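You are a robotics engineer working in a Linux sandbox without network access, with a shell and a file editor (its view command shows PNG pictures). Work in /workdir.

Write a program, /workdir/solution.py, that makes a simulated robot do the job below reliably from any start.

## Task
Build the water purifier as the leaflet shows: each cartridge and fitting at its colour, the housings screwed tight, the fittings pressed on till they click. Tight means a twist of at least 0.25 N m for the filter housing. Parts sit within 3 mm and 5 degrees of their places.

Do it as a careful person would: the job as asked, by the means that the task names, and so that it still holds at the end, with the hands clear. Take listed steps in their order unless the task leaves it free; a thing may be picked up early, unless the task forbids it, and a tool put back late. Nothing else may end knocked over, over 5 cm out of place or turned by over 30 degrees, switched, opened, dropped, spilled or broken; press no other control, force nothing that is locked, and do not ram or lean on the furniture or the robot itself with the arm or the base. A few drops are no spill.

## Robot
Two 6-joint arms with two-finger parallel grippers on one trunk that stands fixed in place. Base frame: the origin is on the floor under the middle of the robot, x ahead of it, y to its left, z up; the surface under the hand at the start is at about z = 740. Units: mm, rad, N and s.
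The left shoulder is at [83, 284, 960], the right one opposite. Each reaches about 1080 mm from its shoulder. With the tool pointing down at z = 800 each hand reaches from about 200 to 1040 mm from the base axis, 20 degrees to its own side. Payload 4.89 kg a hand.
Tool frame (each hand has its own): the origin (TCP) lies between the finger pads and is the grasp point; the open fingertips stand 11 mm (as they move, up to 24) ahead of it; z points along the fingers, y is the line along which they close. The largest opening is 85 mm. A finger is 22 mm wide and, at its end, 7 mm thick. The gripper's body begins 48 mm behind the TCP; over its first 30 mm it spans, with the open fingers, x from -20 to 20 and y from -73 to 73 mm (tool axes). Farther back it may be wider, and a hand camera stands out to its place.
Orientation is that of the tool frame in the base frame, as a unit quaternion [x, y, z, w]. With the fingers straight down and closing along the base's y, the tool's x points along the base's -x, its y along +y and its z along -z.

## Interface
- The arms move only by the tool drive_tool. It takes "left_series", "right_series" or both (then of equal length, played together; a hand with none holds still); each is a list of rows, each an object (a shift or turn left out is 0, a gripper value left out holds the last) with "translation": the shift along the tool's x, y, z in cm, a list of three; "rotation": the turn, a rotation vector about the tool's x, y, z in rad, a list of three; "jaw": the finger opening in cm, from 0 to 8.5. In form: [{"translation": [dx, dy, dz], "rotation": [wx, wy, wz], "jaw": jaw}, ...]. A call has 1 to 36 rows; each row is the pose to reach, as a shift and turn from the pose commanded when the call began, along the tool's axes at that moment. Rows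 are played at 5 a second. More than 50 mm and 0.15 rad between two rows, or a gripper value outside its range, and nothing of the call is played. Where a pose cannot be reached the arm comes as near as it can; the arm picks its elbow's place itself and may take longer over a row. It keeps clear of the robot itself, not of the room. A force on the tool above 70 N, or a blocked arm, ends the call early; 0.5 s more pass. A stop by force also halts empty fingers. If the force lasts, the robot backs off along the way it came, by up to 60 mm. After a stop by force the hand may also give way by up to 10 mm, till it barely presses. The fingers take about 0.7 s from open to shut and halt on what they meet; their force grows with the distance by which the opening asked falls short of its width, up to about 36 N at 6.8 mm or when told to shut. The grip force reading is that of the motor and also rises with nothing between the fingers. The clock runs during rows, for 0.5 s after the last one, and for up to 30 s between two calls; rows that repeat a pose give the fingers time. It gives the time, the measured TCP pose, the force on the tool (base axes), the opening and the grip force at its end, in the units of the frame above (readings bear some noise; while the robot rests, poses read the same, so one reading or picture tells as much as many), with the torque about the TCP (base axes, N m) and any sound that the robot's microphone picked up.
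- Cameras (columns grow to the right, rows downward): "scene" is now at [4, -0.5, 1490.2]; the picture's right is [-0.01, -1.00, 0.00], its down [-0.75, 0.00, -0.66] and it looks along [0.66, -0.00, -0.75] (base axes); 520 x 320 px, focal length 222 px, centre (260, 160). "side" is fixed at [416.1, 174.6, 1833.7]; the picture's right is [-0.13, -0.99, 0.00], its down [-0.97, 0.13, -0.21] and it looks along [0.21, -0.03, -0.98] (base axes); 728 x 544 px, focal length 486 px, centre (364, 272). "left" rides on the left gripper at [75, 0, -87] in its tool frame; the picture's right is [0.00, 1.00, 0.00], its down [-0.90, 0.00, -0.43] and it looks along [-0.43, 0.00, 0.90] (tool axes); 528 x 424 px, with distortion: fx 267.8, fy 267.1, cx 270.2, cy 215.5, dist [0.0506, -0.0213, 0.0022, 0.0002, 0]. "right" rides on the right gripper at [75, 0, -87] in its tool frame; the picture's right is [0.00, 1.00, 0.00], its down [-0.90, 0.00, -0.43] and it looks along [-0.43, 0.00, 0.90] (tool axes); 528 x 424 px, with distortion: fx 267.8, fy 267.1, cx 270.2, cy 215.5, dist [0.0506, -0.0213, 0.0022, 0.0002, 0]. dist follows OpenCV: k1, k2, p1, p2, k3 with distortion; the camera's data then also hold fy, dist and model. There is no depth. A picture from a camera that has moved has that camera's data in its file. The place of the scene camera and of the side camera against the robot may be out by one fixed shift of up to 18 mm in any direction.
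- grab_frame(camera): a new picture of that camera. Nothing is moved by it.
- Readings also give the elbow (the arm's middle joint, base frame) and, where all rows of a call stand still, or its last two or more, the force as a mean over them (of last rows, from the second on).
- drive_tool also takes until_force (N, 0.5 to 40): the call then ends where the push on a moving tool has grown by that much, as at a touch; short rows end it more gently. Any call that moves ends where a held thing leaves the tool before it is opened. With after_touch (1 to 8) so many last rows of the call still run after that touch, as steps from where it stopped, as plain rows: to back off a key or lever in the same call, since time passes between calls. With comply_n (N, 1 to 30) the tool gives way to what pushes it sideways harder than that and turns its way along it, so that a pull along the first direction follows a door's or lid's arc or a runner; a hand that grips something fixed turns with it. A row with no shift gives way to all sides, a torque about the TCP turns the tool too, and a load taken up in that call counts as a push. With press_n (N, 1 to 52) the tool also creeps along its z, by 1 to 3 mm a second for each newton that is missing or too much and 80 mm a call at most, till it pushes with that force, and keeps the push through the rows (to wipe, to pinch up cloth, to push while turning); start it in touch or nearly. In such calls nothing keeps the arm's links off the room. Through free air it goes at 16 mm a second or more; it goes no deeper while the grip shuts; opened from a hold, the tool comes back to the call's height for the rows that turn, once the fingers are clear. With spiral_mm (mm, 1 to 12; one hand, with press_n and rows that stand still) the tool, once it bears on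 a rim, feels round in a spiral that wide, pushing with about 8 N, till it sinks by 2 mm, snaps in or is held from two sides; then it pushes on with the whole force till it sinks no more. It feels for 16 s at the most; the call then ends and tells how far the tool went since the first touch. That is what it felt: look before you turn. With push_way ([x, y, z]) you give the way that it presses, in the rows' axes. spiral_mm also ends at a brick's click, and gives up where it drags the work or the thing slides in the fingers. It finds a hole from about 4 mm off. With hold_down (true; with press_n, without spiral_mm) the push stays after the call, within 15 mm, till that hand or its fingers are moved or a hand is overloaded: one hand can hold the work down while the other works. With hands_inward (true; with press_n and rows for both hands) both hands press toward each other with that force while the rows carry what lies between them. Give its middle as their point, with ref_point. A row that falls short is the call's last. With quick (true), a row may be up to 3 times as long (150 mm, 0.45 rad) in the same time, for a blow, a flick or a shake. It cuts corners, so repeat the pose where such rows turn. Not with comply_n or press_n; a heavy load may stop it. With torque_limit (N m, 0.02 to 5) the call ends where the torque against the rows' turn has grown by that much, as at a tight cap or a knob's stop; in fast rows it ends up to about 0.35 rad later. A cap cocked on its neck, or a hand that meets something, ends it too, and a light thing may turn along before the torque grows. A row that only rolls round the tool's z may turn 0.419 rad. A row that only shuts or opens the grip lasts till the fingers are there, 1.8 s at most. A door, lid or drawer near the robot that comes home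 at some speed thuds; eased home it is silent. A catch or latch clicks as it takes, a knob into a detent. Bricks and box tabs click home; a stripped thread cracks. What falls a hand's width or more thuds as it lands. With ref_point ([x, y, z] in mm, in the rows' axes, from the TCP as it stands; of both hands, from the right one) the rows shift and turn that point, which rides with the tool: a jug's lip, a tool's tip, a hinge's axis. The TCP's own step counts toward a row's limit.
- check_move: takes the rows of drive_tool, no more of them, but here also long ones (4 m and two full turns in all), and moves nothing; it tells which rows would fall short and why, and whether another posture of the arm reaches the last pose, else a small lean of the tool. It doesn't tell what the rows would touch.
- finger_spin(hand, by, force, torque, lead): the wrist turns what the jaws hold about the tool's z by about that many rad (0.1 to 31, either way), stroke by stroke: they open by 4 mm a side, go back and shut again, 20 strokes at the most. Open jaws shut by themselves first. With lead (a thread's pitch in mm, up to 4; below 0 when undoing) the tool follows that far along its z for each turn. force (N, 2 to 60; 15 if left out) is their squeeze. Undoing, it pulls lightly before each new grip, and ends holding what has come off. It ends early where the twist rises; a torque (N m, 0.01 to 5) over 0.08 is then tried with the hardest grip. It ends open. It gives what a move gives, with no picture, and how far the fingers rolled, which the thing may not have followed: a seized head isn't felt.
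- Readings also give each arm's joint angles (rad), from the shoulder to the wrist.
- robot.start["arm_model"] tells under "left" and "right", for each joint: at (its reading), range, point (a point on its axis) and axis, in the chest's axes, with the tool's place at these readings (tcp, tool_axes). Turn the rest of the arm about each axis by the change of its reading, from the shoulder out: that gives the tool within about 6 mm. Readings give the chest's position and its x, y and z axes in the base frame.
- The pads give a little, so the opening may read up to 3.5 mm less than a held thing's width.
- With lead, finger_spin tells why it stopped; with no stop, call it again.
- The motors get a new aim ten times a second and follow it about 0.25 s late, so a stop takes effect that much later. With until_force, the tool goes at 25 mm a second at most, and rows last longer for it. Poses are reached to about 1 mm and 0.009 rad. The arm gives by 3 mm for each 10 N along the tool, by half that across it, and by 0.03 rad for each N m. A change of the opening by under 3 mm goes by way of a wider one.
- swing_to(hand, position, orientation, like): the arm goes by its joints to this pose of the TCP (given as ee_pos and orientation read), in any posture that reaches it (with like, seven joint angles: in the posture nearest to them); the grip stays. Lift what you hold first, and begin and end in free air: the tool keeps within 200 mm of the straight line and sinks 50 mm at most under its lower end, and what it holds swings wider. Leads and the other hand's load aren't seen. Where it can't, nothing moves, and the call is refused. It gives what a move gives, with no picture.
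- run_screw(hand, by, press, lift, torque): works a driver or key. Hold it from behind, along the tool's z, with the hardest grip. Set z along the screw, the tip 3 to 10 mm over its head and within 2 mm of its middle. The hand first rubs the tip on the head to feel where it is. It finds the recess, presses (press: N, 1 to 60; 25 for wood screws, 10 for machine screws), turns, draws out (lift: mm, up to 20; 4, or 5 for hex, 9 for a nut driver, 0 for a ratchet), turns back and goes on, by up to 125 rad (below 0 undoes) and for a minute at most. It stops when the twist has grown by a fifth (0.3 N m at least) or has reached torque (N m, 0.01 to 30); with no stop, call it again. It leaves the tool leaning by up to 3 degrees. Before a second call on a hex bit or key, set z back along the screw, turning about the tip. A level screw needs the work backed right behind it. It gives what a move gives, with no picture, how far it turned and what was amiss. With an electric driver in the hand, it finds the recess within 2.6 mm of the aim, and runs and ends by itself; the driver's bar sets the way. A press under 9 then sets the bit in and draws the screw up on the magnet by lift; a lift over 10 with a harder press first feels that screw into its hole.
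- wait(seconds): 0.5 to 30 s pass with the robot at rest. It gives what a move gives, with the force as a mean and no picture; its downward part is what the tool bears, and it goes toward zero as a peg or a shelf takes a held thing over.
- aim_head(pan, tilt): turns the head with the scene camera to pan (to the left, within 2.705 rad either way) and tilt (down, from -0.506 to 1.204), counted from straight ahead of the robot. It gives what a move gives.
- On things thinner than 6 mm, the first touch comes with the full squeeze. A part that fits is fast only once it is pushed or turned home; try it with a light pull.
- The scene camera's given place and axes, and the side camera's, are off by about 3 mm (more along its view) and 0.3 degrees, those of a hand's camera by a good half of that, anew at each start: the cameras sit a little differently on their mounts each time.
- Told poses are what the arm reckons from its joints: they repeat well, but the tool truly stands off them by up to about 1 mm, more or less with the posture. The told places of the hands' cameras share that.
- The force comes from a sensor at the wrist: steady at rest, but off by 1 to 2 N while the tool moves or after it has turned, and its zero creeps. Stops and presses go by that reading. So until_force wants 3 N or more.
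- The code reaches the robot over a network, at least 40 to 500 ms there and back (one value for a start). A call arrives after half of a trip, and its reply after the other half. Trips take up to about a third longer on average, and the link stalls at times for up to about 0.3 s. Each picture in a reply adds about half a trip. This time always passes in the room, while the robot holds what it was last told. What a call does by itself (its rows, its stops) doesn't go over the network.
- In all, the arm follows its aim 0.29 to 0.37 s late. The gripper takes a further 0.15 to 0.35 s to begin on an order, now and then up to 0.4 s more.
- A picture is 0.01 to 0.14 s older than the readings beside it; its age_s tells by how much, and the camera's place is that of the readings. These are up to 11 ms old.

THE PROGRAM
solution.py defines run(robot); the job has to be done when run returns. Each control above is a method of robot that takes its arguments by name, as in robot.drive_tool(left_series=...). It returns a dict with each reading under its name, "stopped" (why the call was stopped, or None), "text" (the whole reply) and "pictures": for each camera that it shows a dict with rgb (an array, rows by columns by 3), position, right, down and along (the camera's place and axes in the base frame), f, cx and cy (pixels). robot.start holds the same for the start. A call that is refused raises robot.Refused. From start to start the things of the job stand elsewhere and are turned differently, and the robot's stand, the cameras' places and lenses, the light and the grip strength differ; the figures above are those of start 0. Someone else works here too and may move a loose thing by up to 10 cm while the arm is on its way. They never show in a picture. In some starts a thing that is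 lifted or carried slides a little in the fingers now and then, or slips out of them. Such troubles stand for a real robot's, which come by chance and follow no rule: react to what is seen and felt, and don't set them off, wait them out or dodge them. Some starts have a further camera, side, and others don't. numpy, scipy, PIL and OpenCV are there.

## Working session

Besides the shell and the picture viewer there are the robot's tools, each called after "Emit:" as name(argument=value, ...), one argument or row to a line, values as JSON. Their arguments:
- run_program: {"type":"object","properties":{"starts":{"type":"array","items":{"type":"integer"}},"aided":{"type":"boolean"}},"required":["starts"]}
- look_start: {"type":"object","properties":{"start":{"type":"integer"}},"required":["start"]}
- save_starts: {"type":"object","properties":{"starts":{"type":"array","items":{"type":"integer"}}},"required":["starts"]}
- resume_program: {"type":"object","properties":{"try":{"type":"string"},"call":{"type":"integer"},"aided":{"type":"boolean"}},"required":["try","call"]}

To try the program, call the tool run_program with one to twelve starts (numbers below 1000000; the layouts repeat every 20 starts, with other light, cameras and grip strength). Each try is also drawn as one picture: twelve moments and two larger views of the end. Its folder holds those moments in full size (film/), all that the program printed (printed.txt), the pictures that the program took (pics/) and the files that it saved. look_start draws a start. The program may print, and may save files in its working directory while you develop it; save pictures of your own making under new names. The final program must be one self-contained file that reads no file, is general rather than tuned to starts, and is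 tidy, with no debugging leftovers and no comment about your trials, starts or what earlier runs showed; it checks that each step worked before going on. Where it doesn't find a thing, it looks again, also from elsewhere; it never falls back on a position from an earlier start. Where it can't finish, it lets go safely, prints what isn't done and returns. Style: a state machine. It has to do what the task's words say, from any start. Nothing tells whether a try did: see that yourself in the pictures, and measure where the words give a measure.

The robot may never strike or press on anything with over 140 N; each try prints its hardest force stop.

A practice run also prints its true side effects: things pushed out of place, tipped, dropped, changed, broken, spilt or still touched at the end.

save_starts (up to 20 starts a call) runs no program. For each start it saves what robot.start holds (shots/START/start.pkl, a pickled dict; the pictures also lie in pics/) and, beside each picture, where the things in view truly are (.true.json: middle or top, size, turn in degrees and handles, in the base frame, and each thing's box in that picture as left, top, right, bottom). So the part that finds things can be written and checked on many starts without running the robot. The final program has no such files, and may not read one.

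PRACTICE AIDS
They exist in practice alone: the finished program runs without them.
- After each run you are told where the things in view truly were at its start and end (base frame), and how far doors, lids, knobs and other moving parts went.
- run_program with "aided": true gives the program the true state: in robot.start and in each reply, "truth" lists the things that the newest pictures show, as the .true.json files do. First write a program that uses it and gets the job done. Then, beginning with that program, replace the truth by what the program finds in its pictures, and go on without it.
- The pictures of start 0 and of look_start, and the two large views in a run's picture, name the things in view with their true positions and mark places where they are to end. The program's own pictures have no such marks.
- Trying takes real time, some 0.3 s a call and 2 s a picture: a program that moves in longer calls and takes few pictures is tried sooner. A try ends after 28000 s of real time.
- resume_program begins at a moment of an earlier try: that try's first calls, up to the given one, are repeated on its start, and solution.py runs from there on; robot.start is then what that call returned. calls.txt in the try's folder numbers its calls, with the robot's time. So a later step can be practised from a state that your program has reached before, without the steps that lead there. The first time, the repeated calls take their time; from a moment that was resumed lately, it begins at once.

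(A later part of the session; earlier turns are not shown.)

```bash
cd /workdir && cat src/70_job.py
```

```text
# ------------------------------------------------------------------ the job

SURVEY_LEVEL = 1100.0
STATIONS = (((450, 380), (720, -160)), ((740, 380), (450, -150)), ((720, 140), (450, -450)), ((450, 110), (740, -450)))
THREAD_RISE, THREAD_LEAD = 8.3, 2.9
EASY_TURN = 17.4
TIGHT_TWIST = 0.35
TRIES = 16


@dataclass(eq=False)
class Step:
    """A sort of part, its place in the base's frame, and how far it slides down over or into what bears it.
    It notes the thing that sits there, how far that was turned, and whether it has clicked or is tight."""
    kind: Kind
    place: np.ndarray
    entry: float
    thing: Thing = None
    turned: float = 0.0
    fast: bool = False
    done: bool = False

    @property
    def hover(self):
        return self.entry + 12

    @property
    def seat(self):
        """Where the part is to sit now: a housing rides on its thread till it is screwed down."""
        rise = max(0.0, THREAD_RISE - THREAD_LEAD * self.turned / (2 * np.pi))
        return shift(self.place + rise * (self.kind is HOUSING) * Z)


def leaflet_steps():
    steps = [Step(RING, np.array([x, BOSS_Y, DECK]), 14) for x in BOSS_X]
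    steps += [Step(kind, np.array([x, BOSS_Y, BOSS_TOP]), 15) for kind, x in zip(CARTRIDGES, BOSS_X)]
    steps += [Step(BUNG, np.array([x, BOSS_Y, BOSS_TOP + 80]), 10) for x in BOSS_X]
    steps += [Step(HOUSING, np.array([x, BOSS_Y, DECK + 3]), 101) for x in BOSS_X]
    pegs = dict(zip(FITTINGS, PEG_X))
    return steps + [Step(kind, np.array([pegs[kind], PEG_Y, DECK]), 14) for kind in (KNOB, GAUGE, SPOUT, ELBOW)]


State = enum.Enum("State", "SURVEY CHOOSE FIND SEARCH AIM GRASP LIFT CARRY ALIGN SET_DOWN INSERT PRESS VERIFY "
                           "REGRIP CENTRE SCREW TIGHTEN TAKE_OFF INSPECT RECOVER FINISH")


class Job:
    """The state machine.  Each state is the method of its name and gives the next state."""

    def __init__(self, robot):
        self.robot = robot
        self.hands = [Hand(robot, name) for name in HOMES]
        self.scene = Scene()
        self.planner = Planner(self.scene, self.hands)
        self.steps = leaflet_steps()
        self.hand = self.hands[0]
        self.plan = self.held = self.goal = self.origin = self.overview = None
        self.tries, self.jolted, self.tours = 0, False, itertools.count()

    def run(self):
        state = State.SURVEY
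        while state:
            try:
                state = getattr(self, state.name.lower())()
            except (Trouble, self.robot.Refused) as trouble:
                print(f"{state.name.lower()}: {trouble}")
                state = None if state is State.FINISH else State.RECOVER

    # ---- means

    @property
    def step(self):
        return next((step for step in self.steps if not step.done), None)

    @property
    def seat(self):
        return self.scene.base.pose @ self.step.seat

    @property
    def target(self):
        """The tool's pose with the held part at its goal."""
        return (self.scene.base.pose @ self.goal if self.plan.mounts else self.plan.goal) @ inverse(self.held)

    def stacked(self, step, kind):
        """The step of the given kind that has its place over or under that of this step."""
        return min((other for other in self.steps if other.kind is kind),
                   key=lambda other: abs(other.place[0] - step.place[0]))

    def out_of_tries(self):
        self.tries += 1
        return self.tries > TRIES

    def holding(self):
        hold, opening = self.plan.hold, self.hand.opening
        return opening > 3 and (hold.makeshift or abs(opening - hold.width) < 5)

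    def check_hold(self):
        if not self.holding():
            raise Trouble(f"the {self.plan.thing.kind.name} has slipped")

    def go(self, goal):
        balls, load = hand_balls(self.hand.opening), None
        if self.held is not None:
            load = self.plan.thing
            balls = np.vstack([balls, np.insert(apply(self.held, load.kind.body.points[::3]), 3, 0, axis=1)])
        corners = self.planner.route(self.hand, goal, balls, load)
        if corners is None:
            raise Trouble("no clear way")
        self.hand.travel(corners)

    def work_with(self, chosen):
        """Parks every hand but the chosen one."""
        for self.hand in sorted(self.hands, key=lambda hand: hand is not self.hand):
            if self.hand is not chosen and not self.hand.parked:
                self.go(self.hand.home)
        self.hand = chosen or self.hand

    def look(self):
        if self.held is not None:
            self.plan.thing.pose = self.hand.tool @ self.held
        return self.hand.look()

    def look_down_on(self, point):
        """Views of a place on the table from two sides."""
        if self.held is None:
            self.work_with(min(self.hands, key=lambda hand: np.linalg.norm(hand.arm.root - point) + 150 * hand.parked))
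        views = []
        for offset in ((45, 70), (0, -70)):
            x, y = np.clip(point[:2] + offset, (380, -800), (1000, 380))
            self.go(self.hand.arm.within_reach(placed(FINGERS_DOWN, (x, y, 1020))))
            views.append(self.look())
        return views

    def check_base(self, views):
        """Measures the base, and looks for it where it has been moved; tells whether it was at its place."""
        if self.scene.confirm_base(views):
            return True
        if not self.scene.seek_base(self.look_down_on(self.scene.base.middle)):
            raise Trouble("the base is not in sight")
        return False

    def tour(self):
        """Views of the whole table, by hand; each tour takes them from other places than the last."""
        views, offset = {hand: [] for hand in self.hands}, next(self.tours) % 4 * np.array([-25.0, -30, 15])
        for places in STATIONS:
            travel_together(self.hands, [placed(FINGERS_DOWN, (*place, SURVEY_LEVEL) + offset) for place in places])
            for hand in self.hands:
                views[hand].append(hand.look())
        return views

    def lower(self, past=5.0):
        """Lowers the part till it bears, at most so far past its goal, and feels for the way in where it stops short."""
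        hand, target = self.hand, self.target
        touched = hand.feel(shift(0, 0, self.shortfall()) @ target, shift(0, 0, -past) @ target, 6)
        onto_peg = self.plan.thing.kind is SPOUT and self.plan.goal[2, 2] > 0.95
        guided = self.holding() and (self.plan.mounts or onto_peg)
        if guided and touched and self.shortfall() > 3.5 and not hand.heard_click():
            hand.spiral()

    def shortfall(self):
        return self.hand.tool[2, 3] - self.target[2, 3]

    def let_go(self):
        """Opens the fingers and draws them back from the part."""
        self.plan.thing.pose, self.held = self.hand.tool @ self.held, None
        self.hand.grip(max(self.plan.hold.opening, self.hand.opening + 8))
        self.hand.travel([self.plan.hold.backed(self.hand.tool)], step=15)

    def put_back(self):
        """Makes the place from which the held part was taken its goal, and gives the state that follows."""
        self.plan = replace(self.plan, goal=self.origin, mounts=False)
        return State.CARRY

    def adopt(self, thing):
        """Notes that the thing sits at the seat of the open step, and gives the state that follows."""
        step = self.step
        step.thing, thing.mounted, step.done = thing, True, step.fast or step.kind is not HOUSING
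        if step.kind in CARTRIDGES:
            self.stacked(step, BUNG).place[:2] = (inverse(self.scene.base.pose) @ thing.pose)[:2, 3]
        if not step.done:
            return State.REGRIP
        print(f"done: {step.kind.name}")
        self.plan, self.tries = None, 0
        self.planner.shunned.clear()
        return State.CHOOSE

    # ---- states

    def survey(self):
        """Looks over the table, finds the large things, trues the cameras on the base and finds the parts."""
        if self.out_of_tries():
            return State.FINISH
        by_hand = self.tour()
        views, scene = sum(by_hand.values(), []), self.scene
        for hand, own in by_hand.items():
            hand.white = table_white(own, scene.level)
            for view in own:
                view.balance(hand.white)
        if not scene.furnish(views):
            return State.SURVEY
        for hand, own in by_hand.items():
            hand.mount, quality = calibrate(own, scene.base.pose)
            if quality < 0.65 or not scene.furnish(views):
                return State.SURVEY
        scene.stock(views)
        self.tries = 0
        return State.CHOOSE

    def choose(self):
        """Plans the next move for the leaflet's first open step; a part astray on the base comes first."""
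        if not self.step or self.out_of_tries():
            return State.FINISH
        if self.jolted:
            return State.INSPECT
        if self.step.thing:
            return State.REGRIP
        things = self.scene.loose(self.step.kind)
        things = [thing for thing in things if self.scene.on_deck(thing.middle)] or things
        for thing in things:
            if (self.step.fast or thing.kind not in FITTINGS) and sits_at(thing.kind, thing.pose, self.seat):
                return self.adopt(thing)
        self.plan = self.planner.mounting(things, self.seat) if things else None
        return State.AIM if self.plan else State.SEARCH

    def find(self):
        """Looks for the part round the place where it was last, and on the base."""
        scene, thing = self.scene, self.plan.thing
        views = self.look_down_on(thing.middle)
        scene.confirm_base(views)
        scene.things.remove(thing)
        self.plan = None
        maybe_seated = thing.kind is self.step.kind and np.linalg.norm((thing.pose - self.seat)[:2, 3]) < 30
        found = scene.seek(thing.kind, views, thing.middle, 320, self.seat if maybe_seated else None)
        return State.CHOOSE if found and self.tries < TRIES / 2 else State.SEARCH

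    def search(self):
        """Looks for all loose parts over the whole table, and for one that is still missing on and round the base."""
        scene, kind = self.scene, self.step.kind
        self.tries += 2
        self.work_with(None)
        scene.things = scene.besides(*scene.loose(kind))
        scene.stock(sum(self.tour().values(), []))
        if len(scene.all(kind)) < KIT[kind]:
            views = self.look_down_on(scene.base.middle)
            if self.check_base(views):
                scene.seek(kind, views, scene.base.middle, 320, self.seat)
        return State.CHOOSE

    def aim(self):
        """Looks at the part from above and from just before it."""
        plan, thing = self.plan, self.plan.thing
        self.work_with(plan.hand)
        planned = thing.pose
        self.hand.grip(plan.hold.opening)
        self.go(self.planner.viewpoint(plan))
        views = [self.look()]
        self.scene.review(views[0], thing)
        if self.scene.confirm(thing, views):
            if apart(thing.pose, planned) > 8 or turned_apart(thing.pose, planned) > deg(20):
                return State.CHOOSE
            self.go(plan.hold.backed(plan.grasp))
            if self.scene.confirm(thing, views + [self.look()]):
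                return State.GRASP if self.planner.still_clear(plan) else State.CHOOSE
        self.planner.shunned.append((plan.hand, plan.grasp))
        return State.FIND

    def grasp(self):
        """Takes the part.  One that is on its seat already only wants setting straight."""
        plan, hand, grasp = self.plan, self.hand, self.plan.grasp
        if hand.feel(plan.hold.backed(grasp), grasp, 6) and apart(hand.tool, grasp) > 2.5:
            raise Trouble("the fingers met something")
        hand.grip(0)
        self.held, self.origin = inverse(plan.hold.pose), plan.thing.pose
        self.goal = inverse(self.scene.base.pose) @ plan.goal
        if not self.holding():
            self.let_go()
            raise Trouble(f"the fingers did not get the {plan.thing.kind.name}")
        on_seat = plan.mounts and sits_at(plan.thing.kind, self.origin, self.seat, slack=2)
        return State.INSERT if on_seat else State.LIFT

    def lift(self):
        """Raises the part straight up; off the base warily, since it may be caught there or stir other parts."""
        hand, thing = self.hand, self.plan.thing
        raised = shift(0, 0, self.planner.lift(thing, self.origin)) @ hand.tool
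        if not self.scene.on_deck(thing.middle):
            hand.travel([raised], step=12)
            return State.CARRY
        self.jolted = True
        if hand.feel(hand.tool, raised, 8) and self.holding():
            self.let_go()
            raise Trouble(f"the {thing.kind.name} is caught")
        return State.CARRY

    def carry(self):
        """Brings the part over its goal, higher than all that is mounted, and checks the base."""
        top = max(thing.top for thing in self.scene.built)
        rise = max(top - self.seat[2, 3], self.step.hover) + 20 if self.plan.mounts else 50
        self.go(self.hand.arm.within_reach(shift(0, 0, rise) @ self.target))
        self.overview = self.look()
        return State.ALIGN if not self.plan.mounts or self.check_base([self.overview]) else State.RECOVER

    def align(self):
        """Hovers close over the goal; measures the base and how the part sits in the fingers."""
        thing = self.plan.thing
        self.go(shift(0, 0, self.step.hover if self.plan.mounts else 25) @ self.target)
        view = self.look()
        if self.plan.mounts:
            self.check_hold()
            self.scene.confirm_base([view])
        x, y, z = view.tool[:3, :3].T
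        views, body = [self.overview.taken_from(view.tool), view], thing.kind.seen_at(thing.pose).body
        turns = [y] if thing.kind.round else [y, thing.pose[:3, 2]]
        pose, quality = refit(body, thing.pose, views, freedom([x]), freedom([x, z], turns))
        if quality > PRESENT:
            self.held = inverse(view.tool) @ with_heading(thing.kind, pose, views)
        if self.plan.mounts and turned_apart(self.target, view.tool) > deg(20):
            return self.put_back()
        return State.INSERT if self.plan.mounts else State.SET_DOWN

    def set_down(self):
        """Leaves the part at a spot from which it is taken anew."""
        self.lower()
        self.let_go()
        return State.CHOOSE

    def insert(self):
        """Lowers the part onto its seat.  A housing is let go just over its thread, to centre itself on it."""
        kind = self.step.kind
        self.lower(-3 if kind is HOUSING else 5)
        self.check_hold()
        if kind in FITTINGS:
            return State.PRESS
        if self.shortfall() > 5:
            raise Trouble(f"the {kind.name} did not go home")
        self.let_go()
        return State.VERIFY

    def press(self):
        """Presses a fitting till it clicks; where no click is heard, a light pull tells whether it is fast."""
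        hand = self.hand
        if not hand.heard_click() and self.shortfall() < 8:
            hand.feel(hand.tool, shift(0, 0, -self.shortfall() - 9) @ hand.tool, 14)
        if not hand.heard_click() and not hand.feel(hand.tool, shift(0, 0, 8) @ hand.tool, 4):
            raise Trouble(f"the {self.step.kind.name} did not click")
        self.step.fast = True
        self.let_go()
        return State.VERIFY

    def verify(self):
        """Looks whether the part that was let go sits at its seat."""
        thing, view = self.plan.thing, self.look()
        self.scene.confirm_base([view])
        if self.scene.confirm_seat(thing, self.seat, [view]) or self.step.fast:
            return self.adopt(thing)
        self.jolted = True
        return State.FIND

    def regrip(self):
        """Puts the fingers round the housing on its thread, of the hand that can turn it best."""
        self.plan = self.planner.screwing(self.step.thing, self.seat)
        if not self.plan:
            raise Trouble("no hand can turn the housing")
        hand, hold = self.plan.hand, self.plan.hold
        self.goal = inverse(self.scene.base.pose) @ self.plan.goal
        self.work_with(hand)
        hand.grip(hold.opening)
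        self.go(hand.arm.within_reach(hold.backed(self.plan.goal @ hold.pose)))
        if not self.check_base([self.look()]):
            return State.CHOOSE
        grasp = self.scene.base.pose @ self.goal @ hold.pose
        if hand.feel(hold.backed(grasp, 0.7), grasp, 6):
            raise Trouble("the fingers met something")
        offset = np.linalg.norm((self.step.thing.pose - self.seat)[:2, 3])
        return State.CENTRE if offset > 1.5 or self.tries > 1 else State.SCREW

    def centre(self):
        """Nudges the housing onto the middle of its thread, from two ways at right angles."""
        hand, hold = self.hand, self.plan.hold
        low = self.planner.spin(hand, hand.tool, hold, self.step.thing)[0]
        for angle in (0, min(np.pi / 2, hand.roll - low)):
            hand.twist(hold, angle)
            hand.grip(0)
            hand.grip(hold.opening)
        return State.SCREW

    def screw(self):
        """Turns the housing by one stroke of the wrist, slowly near the end of the thread."""
        hand, step, hold = self.hand, self.step, self.plan.hold
        low, high = self.planner.spin(hand, hand.tool, hold, step.thing)
        hand.twist(hold, hand.roll - high)
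        hand.grip(0)
        resisted = False
        while hand.roll > low + 0.1 and not resisted:
            before, easy = hand.roll, EASY_TURN - step.turned
            angle, speed, limit = (easy, FAST_ROLL, 0.55) if easy > 0.5 else (0.8, 0.08, 0.3)
            resisted = hand.twist(hold, min(angle, before - low), speed, THREAD_LEAD, torque_limit=limit)
            step.turned += before - hand.roll
        hand.grip(hold.opening)
        if resisted:
            return State.TIGHTEN
        return State.SCREW if step.turned < 2 * EASY_TURN else State.TAKE_OFF

    def tighten(self):
        """Turns the housing on by small steps, and measures the twist that it bears against that of open fingers."""
        hand, hold = self.hand, self.plan.hold
        hand.twist(hold, min(0, hand.roll - self.planner.spin(hand, hand.tool, hold, self.step.thing)[0] - 0.3))
        hand.grip(0)
        slack = hand.torque
        for _ in range(10):
            hand.twist(hold, 0.025)
            if hand.torque - slack > TIGHT_TWIST + 0.15:
                break
        borne = hand.torque
        hand.grip(hold.opening)
        if borne - hand.torque < TIGHT_TWIST:
            return State.FINISH if self.out_of_tries() else State.SCREW
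        self.step.fast = True
        hand.travel([hold.backed(hand.tool)], step=15)
        return State.VERIFY

    def take_off(self):
        """Plans to put aside a housing whose thread does not catch, so that what is under it can be inspected."""
        step = self.step
        print("the housing does not draw tight")
        self.hand.travel([self.plan.hold.backed(self.hand.tool)], step=15)
        self.plan = self.planner.removal(step.thing)
        step.thing.mounted, step.thing, step.turned = False, None, 0.0
        return State.AIM if self.plan else State.CHOOSE

    def inspect(self):
        """After a trouble at the base, checks that the parts that merely lie on it are still there."""
        scene, views = self.scene, self.look_down_on(self.scene.base.middle)
        self.jolted = not self.check_base(views)
        for step in self.steps if not self.jolted else ():
            bare = step.done and not step.fast and not self.stacked(step, HOUSING).thing
            plain = [view for view in views if bare and scene.in_sight(step.thing, view) > 0.35]
            if plain and not scene.confirm_seat(step.thing, scene.base.pose @ step.seat, plain):
                print(f"a {step.kind.name} has left its seat")
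                scene.things.remove(step.thing)
                step.thing, step.done = None, False
        return State.CHOOSE

    def recover(self):
        """Backs off after a trouble.  A part that is still held is tried again, or else put back."""
        hand, plan = self.hand, self.plan
        if self.out_of_tries():
            return State.FINISH
        hand.pause()
        self.jolted |= bool(self.scene.things and self.scene.on_deck(hand.tool[:3, 3]))
        if self.held is not None and hand.opening > 3:
            if apart(hand.tool, self.target) < self.step.hover:
                hand.feel(hand.tool, shift(0, 0, self.step.hover - self.shortfall()) @ hand.tool, 15)
            if self.tries % 3 == 0 or not self.holding():
                self.planner.shunned.append((hand, self.target))
                return self.put_back()
            return State.CARRY
        if self.held is not None:
            plan.thing.pose, self.held = self.scene.settled(plan.thing.kind, hand.tool @ self.held), None
        elif plan:
            self.planner.shunned.append((plan.hand, plan.grasp))
            hand.grip(plan.hold.opening)
        if plan and apart(hand.tool, plan.grasp) < plan.hold.back:
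            hand.travel([plan.hold.backed(hand.tool)], step=10)
        return State.FIND if plan and not self.step.thing else State.CHOOSE

    def finish(self):
        """Tells what is not done, sets down what is still held, and takes the hands away."""
        for step in self.steps:
            if not step.done:
                print(f"not done: {step.kind.name}")
        if self.held is not None:
            self.put_back()
            self.go(shift(0, 0, 25) @ self.target)
            self.set_down()
        self.work_with(None)


def run(robot):
    Job(robot).run()
```

```bash
cd /workdir && cat src/00_head.py src/10_shapes.py src/12_colours.py src/20_grip.py src/22_arm.py
```

```text
"""Builds the water purifier: rings, cartridges, bungs, housings, then the four fittings.

Every part is found in the hand cameras by its colour and measured by fitting its outline.
Grasps are chosen against a model of the arm and of all that stands on the table.  A state
machine (class Job) takes one part after another through find, grasp, carry, mount and verify.
Units are mm, rad, N and s; a pose is a 4 x 4 matrix in the base frame.
"""
import copy
import enum
import functools
import itertools
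from dataclasses import dataclass, replace

import cv2
import numpy as np
from scipy.spatial.transform import Rotation

# ------------------------------------------------------------------ geometry

X, Y, Z = np.eye(3)
deg, inverse = np.radians, np.linalg.inv


def unit(v):
    v = np.asarray(v, float)
    return v / np.maximum(np.linalg.norm(v, axis=-1, keepdims=True), 1e-9)


def shift(*v):
    pose = np.eye(4)
    pose[:3, 3] = np.hstack(v)
    return pose


def turn(rotvec):
    pose = np.eye(4)
    pose[:3, :3] = cv2.Rodrigues(np.asarray(rotvec, float))[0]
    return pose


def apply(pose, points):
    return np.asarray(points, float) @ pose[:3, :3].T + pose[:3, 3]


def placed(pose, position):
    out = pose.copy()
    out[:3, 3] = position
    return out


def apart(a, b):
    return np.linalg.norm(a[:3, 3] - b[:3, 3])


def rotvec_of(pose):
    return Rotation.from_matrix(pose[:3, :3]).as_rotvec()


def turned_apart(a, b):
    return np.linalg.norm(rotvec_of(inverse(a) @ b))


def heading(v):
    return np.arctan2(v[1], v[0])


def angle_between(a, b):
    return np.arccos(np.clip(unit(a) @ unit(b), -1, 1))


def circle(count):
    a = np.arange(count) * 2 * np.pi / count
    return np.stack([np.cos(a), np.sin(a), 0 * a], 1)


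def spaced(a, b, step):
    """Evenly spread points between a and b, the ends left out."""
    a, b = np.asarray(a, float), np.asarray(b, float)
    count = max(1, int(np.linalg.norm(b - a) / step))
    return a + np.multiply.outer((np.arange(count) + 0.5) / count, b - a)


# ------------------------------------------------------------------ shapes
# A shape gives its distance from points, some points of its core, the convex pieces that it covers in a
# picture, and the edges that an eye sees.  An edge row holds a point, its tangent, the way out of the shape
# and a tint: the mix of red, green and blue that is larger inside than outside (all zero: any change).

ANY = (0, 0, 0)
LIGHT = (0.33, 0.34, 0.33)
DARK = (-0.2, -0.6, -0.2)
ORANGE = (1, 0, -1)
RED = (1, -1, 0)
GREEN = (-0.4, 1.6, -1.2)
BLUE = (-0.3, -1.2, 1.5)
YELLOW = (0.9, 0.5, -1.4)
CREAM = (1.6, 0.2, -1.8)
TEAL = (-1.6, 1, 0.4)


def edge_rows(points, tangents, outward, tint):
    return np.hstack(np.broadcast_arrays(points, tangents, outward, np.asarray(tint, float)))


def outside_distance(excess):
    return np.linalg.norm(np.maximum(excess, 0), axis=-1) + np.minimum(excess.max(-1), 0)


class Turned:
    """A solid of revolution; its profile of (radius, height) runs up the outside."""

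    def __init__(self, profile, tint, frame=np.eye(4), hollow=False):
        self.profile, self.tint, self.frame = np.array(profile, float), tint, frame
        self.radius = self.profile[:, 0].max()
        self.bore = self.profile[:, 0].min() if hollow else -self.radius
        self.low, self.high = self.profile[:, 1].min(), self.profile[:, 1].max()
        first, last = (profile[-1], profile[0]) if hollow else ((0, self.low), (0, self.high))
        runs = unit(np.diff([first, *profile, last], axis=0))
        self.normals = np.stack([runs[:, 1], -runs[:, 0]], 1)
        heights = spaced(self.low * Z, self.high * Z, 18)
        self.core = apply(frame, np.vstack([heights + (self.radius + self.bore) / 2 * out for out in circle(1 + 7 * hollow)]))
        self.pieces = [apply(frame, np.vstack([r * circle(20) + z * Z for r, z in profile]))]

    def distance(self, points):
        p = apply(inverse(self.frame), points)
        across = abs(np.hypot(p[..., 0], p[..., 1]) - (self.radius + self.bore) / 2)
        along = abs(p[..., 2] - (self.low + self.high) / 2)
        return outside_distance(np.stack([across - (self.radius - self.bore) / 2,
                                          along - (self.high - self.low) / 2], -1))

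    def edges(self, eye):
        eye = apply(inverse(self.frame), eye)
        rows = []
        for i, (r, z) in enumerate(self.profile):
            out = circle(int(np.clip(4 * r, 24, 72)))
            points = r * out + z * Z
            below, above = (n[0] * out + n[1] * Z for n in self.normals[i:i + 2])
            rim = (below * (eye - points)).sum(1) * (above * (eye - points)).sum(1) < 0
            rows.append(edge_rows(points, np.cross(Z, out), below + above, self.tint)[rim])
        for (r, z0), (r1, z1) in zip(self.profile, self.profile[1:]):
            if r == r1 and z1 - z0 > 4 and np.hypot(*eye[:2]) > r:
                for side in (-1, 1):
                    a = heading(eye) + side * np.arccos(r / np.hypot(*eye[:2]))
                    out = np.array([np.cos(a), np.sin(a), 0])
                    line = spaced(r * out + z0 * Z, r * out + z1 * Z, max(2, (z1 - z0) / 20))
                    rows.append(edge_rows(line, Z, out, self.tint))
        return moved_edges(self.frame, np.vstack(rows))


class Tube:
    """A bent pipe along a line of closely spaced points."""

    def __init__(self, line, radius, tint):
        self.line, self.radius, self.tint, self.core = line, radius, tint, line[3::6]
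        self.tangents = unit(np.gradient(line, axis=0))
        ball = radius * unit([p for p in itertools.product((-1, 0, 1), repeat=3) if any(p)])
        self.pieces = [np.vstack([a + ball, b + ball]) for a, b in zip(line[::3], line[3::3])]

    def distance(self, points):
        squares = (points ** 2).sum(-1)[..., None] - 2 * points @ self.line.T + (self.line ** 2).sum(1)
        return np.sqrt(np.maximum(squares.min(-1), 0)) - self.radius

    def edges(self, eye):
        out = unit(np.cross(self.tangents, eye - self.line))
        return np.vstack([edge_rows(self.line + s * self.radius * out, self.tangents, s * out, self.tint)
                          for s in (-1, 1)])


class Block:
    tint = None

    def __init__(self, low, high, frame=np.eye(4)):
        self.frame = frame @ shift(np.add(low, high) / 2)
        self.half = np.subtract(high, low) / 2
        self.pieces = [apply(frame, list(itertools.product(*zip(low, high))))]

    def distance(self, points):
        return outside_distance(abs(apply(inverse(self.frame), points)) - self.half)


class Mark:
    """Edges that are drawn on a surface, seen from the side that the surface faces."""

    def __init__(self, rows, facing):
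        self.rows, self.facing = rows, facing

    def edges(self, eye):
        return self.rows[(unit(eye - self.rows[:, :3]) * self.facing).sum(1) > 0.1]


class Brink(Mark):
    """The edges of a top, where the wall below them is out of sight and cannot be taken for them."""

    def edges(self, eye):
        return self.rows[(unit(eye - self.rows[:, :3]) * self.rows[:, 6:9]).sum(1) < 0.02]


def disc_mark(centre, radius, tint, facing=Z):
    out = circle(int(np.clip(4 * radius, 24, 60)))
    return Mark(edge_rows(centre + radius * out, np.cross(Z, out), out, tint), facing)


def band_mark(radius, height, outward, tint):
    out = circle(72)
    return Mark(edge_rows(radius * out + height * Z, np.cross(Z, out), outward, tint), out)


def oblong_mark(frame, half_x, half_y, tint, step):
    rows = []
    for out, along, reach, length in ((X, Y, half_x, half_y), (Y, X, half_y, half_x)):
        for s in (-1, 1):
            end = (length - step / 2) * along
            rows.append(edge_rows(s * reach * out + spaced(-end, end, step), along, s * out, tint))
    return Mark(moved_edges(frame, np.vstack(rows)), frame[:3, 2])


def moved_edges(pose, rows):
    rot = pose[:3, :3].T
    return np.hstack([apply(pose, rows[:, :3]), rows[:, 3:6] @ rot, rows[:, 6:9] @ rot, rows[:, 9:]])


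class Body:
    """A rigid thing made of solids and marks; its origin is in the middle of its foot."""

    def __init__(self, solids, marks=()):
        self.solids, self.marks = list(solids), list(marks)
        self.tinted = [solid for solid in solids if solid.tint is not None]
        self.pieces = [piece for solid in solids for piece in solid.pieces]
        self.points = np.vstack(self.pieces)
        self.middle = (self.points.min(0) + self.points.max(0)) / 2
        self.half = self.points.max(0) - self.middle
        self.extent = np.linalg.norm(self.points - self.middle, axis=1).max()
        self.height = self.points[:, 2].max()

    def distance(self, points):
        return np.min([solid.distance(points) for solid in self.solids], axis=0)

    def edges(self, eye):
        """The edges that the body itself neither hides nor backs with the same colour."""
        groups = [shape.edges(eye) for shape in self.tinted + self.marks]
        rows = np.vstack(groups)
        outline = np.arange(len(rows)) < sum(map(len, groups[:len(self.tinted)]))
        steps = np.geomspace(1.5, 1.5 * self.extent, 14)[:, None, None] * unit(eye - rows[:, :3])
        seen = self.distance(rows[:, :3] + steps).min(0) > -1.1
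        for solid in self.tinted:
            backed = solid.distance(rows[:, :3] - steps).min(0) < -1.6
            seen &= ~(outline & backed & (rows[:, 9:] == solid.tint).all(1))
        return rows[seen]



# ------------------------------------------------------------------ colours
# A colour tells for each pixel of a view, from 0 to 1, how much the pixel looks like it.

def ramp(value, zero, one):
    return np.clip((value - zero) / (one - zero), 0, 1)


def hue_colour(hue, spread, pale, full):
    """Hue and spread are in degrees; pale and full are the saturations that give 0 and 1."""
    def colour(view):
        off = abs((view.hue - hue + 180) % 360 - 180)
        return ramp(off, spread + 8, spread) * ramp(view.saturation, pale, full)
    return colour


def black(view):
    return ramp(view.light, 0.7, 0.45) * ramp(view.saturation, 0.24, 0.12)


def relief(view):
    """By what share each pixel's red, green and blue exceed those of its surroundings."""
    around = cv2.medianBlur(np.clip(view.rgb * 128, 0, 255).astype(np.uint8), 45) / np.float32(128)
    return (view.rgb - around) / around.mean(-1, keepdims=True).clip(0.3)


def bright(view):
    return ramp(relief(view).min(-1), 0.1, 0.3)


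def chrome(view):
    """Thin mirroring metal has no colour of its own, but differs from what lies around it."""
    return ramp(contrast(relief(view), np.zeros(3, np.float32)), 0.06, 0.2)


def glint(view):
    """Mirroring metal that lies level shows a narrow streak of the light from above."""
    streaks = cv2.morphologyEx(view.rgb.min(-1), cv2.MORPH_TOPHAT, np.ones((9, 9), np.uint8))
    return cv2.blur(cv2.dilate(ramp(streaks, 0.08, 0.25), np.ones((5, 5), np.uint8)), (5, 5))


orange = hue_colour(-50, 12, 0.15, 0.4)
red = hue_colour(-6, 14, 0.12, 0.3)
gold = hue_colour(-85, 18, 0.08, 0.25)
cream = hue_colour(-78, 16, 0.05, 0.1)
green = hue_colour(-148, 10, 0.12, 0.3)
teal = hue_colour(-173, 12, 0.06, 0.12)
blue = hue_colour(132, 20, 0.15, 0.35)
pale_blue = hue_colour(138, 24, 0.05, 0.11)
brown = hue_colour(-52, 20, 0.1, 0.18)

# ------------------------------------------------------------------ the gripper and the arm

CAMERA_MOUNT = np.array([[0, -0.9026, -0.4304, 75], [1, 0, 0, 0], [0, -0.4304, 0.9026, -87.3], [0, 0, 0, 1]])
FINGERS_DOWN = turn(np.pi * Y)
WIDEST = 85.0


def tip_ahead(opening):
    """How far the fingertips stand ahead of the TCP; they move on an arc."""
    return np.sqrt(57.5 ** 2 - (opening / 2 - 5.7) ** 2) - 33


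def finger_pieces(opening):
    """The fingers, their links and the palm as convex pieces in the tool frame."""
    gap, tip = opening / 2, tip_ahead(opening)
    knee = (62 + 0.11 * opening, -57 - 0.26 * opening)
    outlines = [
        (11, [(gap, tip), (gap + 7, tip), (gap + 13, tip - 12), (gap + 14, tip - 40), (gap, tip - 40)]),
        (14, [(gap + 1, tip - 38), (gap + 15, tip - 38), (gap + 30, tip - 47), (knee[0] + 3, knee[1]),
              (knee[0] - 10, knee[1] - 6), (gap + 1, tip - 48)]),
        (20, [(gap + 2, tip - 41), (gap + 13, tip - 41), (gap + 14, tip - 48), (22, -92), (7, -88)]),
        (14, [(0, -50), (16, -50), (28, -60), (0, -60)]),
        (30, [(0, -67), (30, -67), (38, -95), (0, -95)])]
    return [np.array([(x, side * y, z) for x in (-half, half) for y, z in outline], float)
            for half, outline in outlines for side in (-1, 1)]


def pads_body():
    """The outlines of the wide open fingertips as the hand's own camera sees them."""
    gap, tip = 42.6, tip_ahead(85.2)
    lines = (((11, gap + 1.5, tip - 3.7), (11, gap + 6, tip - 3.7), Z),
             ((-6, gap, tip - 0.5), (8, gap, tip - 0.5), -Y),
             ((-10.7, gap, tip - 7), (-10.7, gap, tip - 33), -Y),
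             ((11, gap + 6.6, tip - 1.5), (11, gap + 6.6, tip - 7), Y))
    rows = [edge_rows(spaced(a, b, 0.7) * side, unit(np.subtract(b, a)) * side, out * side, DARK)
            for a, b, out in lines for side in ((1, -1, 1), (1, 1, 1))]
    return Body([Block((-1, -1, -1), (1, 1, 1))], [Mark(np.vstack(rows), unit(X - Z))])


PADS = pads_body()



def hand_balls(opening):
    """Balls (x, y, z, radius) in the tool frame that together hold the gripper and its camera."""
    gap, tip = opening / 2, tip_ahead(opening)
    knuckle, knee = (0, gap + 17, tip - 53, 14), (0, 51 + 0.11 * opening, -60 - 0.26 * opening, 14)
    finger = np.array([
        *[(x, gap + 3.5, tip - 3.5, 3.5) for x in (-7.5, 0, 7.5)],
        *[(x, gap + r, tip - z, r) for x in (-4.5, 4.5) for z, r in ((12, 6.5), (22, 7), (33, 7))],
        *[(x, gap + 8, tip - 49, 9) for x in (-11, 11)],
        *np.linspace(knuckle, knee, 3), (0, 14, -68, 19), (0, 40, -90, 22), (-40, 8, -105, 20)])
    body = [(0, 0, z, 44) for z in (-105, -140, -175, -210)] + [(80, 0, -104, 30), (52, 0, -125, 20)]
    return np.vstack([finger, finger * (1, -1, 1, 1), body])


def carried(poses, balls):
    """The balls as they stand at each of the poses."""
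    points = balls[:, :3] @ poses[..., :3, :3].swapaxes(-1, -2) + poses[..., None, :3, 3]
    return np.concatenate([points, np.broadcast_to(balls[:, 3:], points[..., :1].shape)], -1)


class Arm:
    """The geometry of one arm with its elbow up.  Its methods take arrays of tool poses."""
    TOOL, LINK, OFFSET = 242.0, 100.0, 134.0
    FOLDED, STRETCHED = 153.0, 812.0
    ROLL = 2.95

    def __init__(self, root):
        self.root, self.side = root, np.sign(root[1])

    def wrist(self, positions, axes):
        """The wrist's last pivot, the way of the link before it, and the normal of the arm's plane."""
        pivot = positions - self.TOOL * axes
        x, y = np.moveaxis(pivot - self.root, -1, 0)[:2]
        pan = np.arctan2(y, x) + self.side * np.arcsin(self.OFFSET / np.hypot(x, y).clip(self.OFFSET))
        normal = np.stack([-np.sin(pan), np.cos(pan), 0 * pan], -1)
        return pivot, unit(np.cross(axes, normal)), normal

    def roll(self, tools):
        """The angle of the last joint; it falls as the tool turns about its z."""
        link = self.wrist(tools[..., :3, 3], tools[..., :3, 2])[1]
        return np.arctan2(-(link * tools[..., :3, 1]).sum(-1), -(link * tools[..., :3, 0]).sum(-1))

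    def rolled(self, positions, axes, rolls):
        """The tool poses with these positions, z axes and angles of the last joint."""
        link = self.wrist(positions, axes)[1]
        x = np.sin(rolls)[..., None] * np.cross(axes, link) - np.cos(rolls)[..., None] * link
        tools = np.zeros(x.shape[:-1] + (4, 4))
        tools[..., :3, :] = np.stack(np.broadcast_arrays(x, np.cross(axes, x), axes, positions), -1)
        tools[..., 3, 3] = 1
        return tools

    def strain(self, tools):
        """A cost that grows near the arm's limits and is endless beyond them."""
        pivot, link, normal = self.wrist(tools[..., :3, 3], tools[..., :3, 2])
        span = np.linalg.norm(np.cross(pivot - self.LINK * link - self.root, normal), axis=-1)
        roll, sideways = abs(self.roll(tools)), abs((tools[..., :3, 2] * normal).sum(-1))
        shares = np.array([ramp(span, 740, self.STRETCHED), ramp(span, 300, self.FOLDED),
                           ramp(roll, 2.6, self.ROLL), ramp(sideways, 0.6, 0.88)])
        return np.where(shares.max(0) < 1, (shares ** 2).sum(0), np.inf)

    def wrist_balls(self, tools):
        pivot, link, normal = self.wrist(tools[..., :3, 3], tools[..., :3, 2])
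        points = np.stack([pivot] + [pivot - self.LINK * link + self.side * d * normal for d in (0, 70, 140)], -2)
        return np.concatenate([points, np.full(points[..., :1].shape, 58)], -1)

    def balls(self, tools, of_hand):
        return np.concatenate([carried(tools, of_hand), self.wrist_balls(tools)], -2)

    def within_reach(self, tool):
        """The nearest pose that the arm reaches on the level line from its root."""
        way = unit((tool[:3, 3] - self.root) * (1, 1, 0))
        tools = np.array([shift(d * way) @ tool for d in sorted(range(-250, 120, 5), key=abs)])
        return tools[np.isfinite(self.strain(tools)).argmax()]

    def line(self, start, end, step, twist):
        """Poses on the straight way to the end, at most a step and a twist apart, with an even roll."""
        def spread(count):
            return self.rolled(np.linspace(start[:3, 3], end[:3, 3], count + 1),
                               unit(np.linspace(start[:3, 2], end[:3, 2], count + 1)),
                               np.linspace(self.roll(start), self.roll(end), count + 1))

        trial = Rotation.from_matrix(spread(16)[:, :3, :3])
        turning = 16 * (trial[1:] * trial[:-1].inv()).magnitude().max()
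        return list(spread(int(max(apart(start, end) / step, turning / twist)) + 1)[1:])
```

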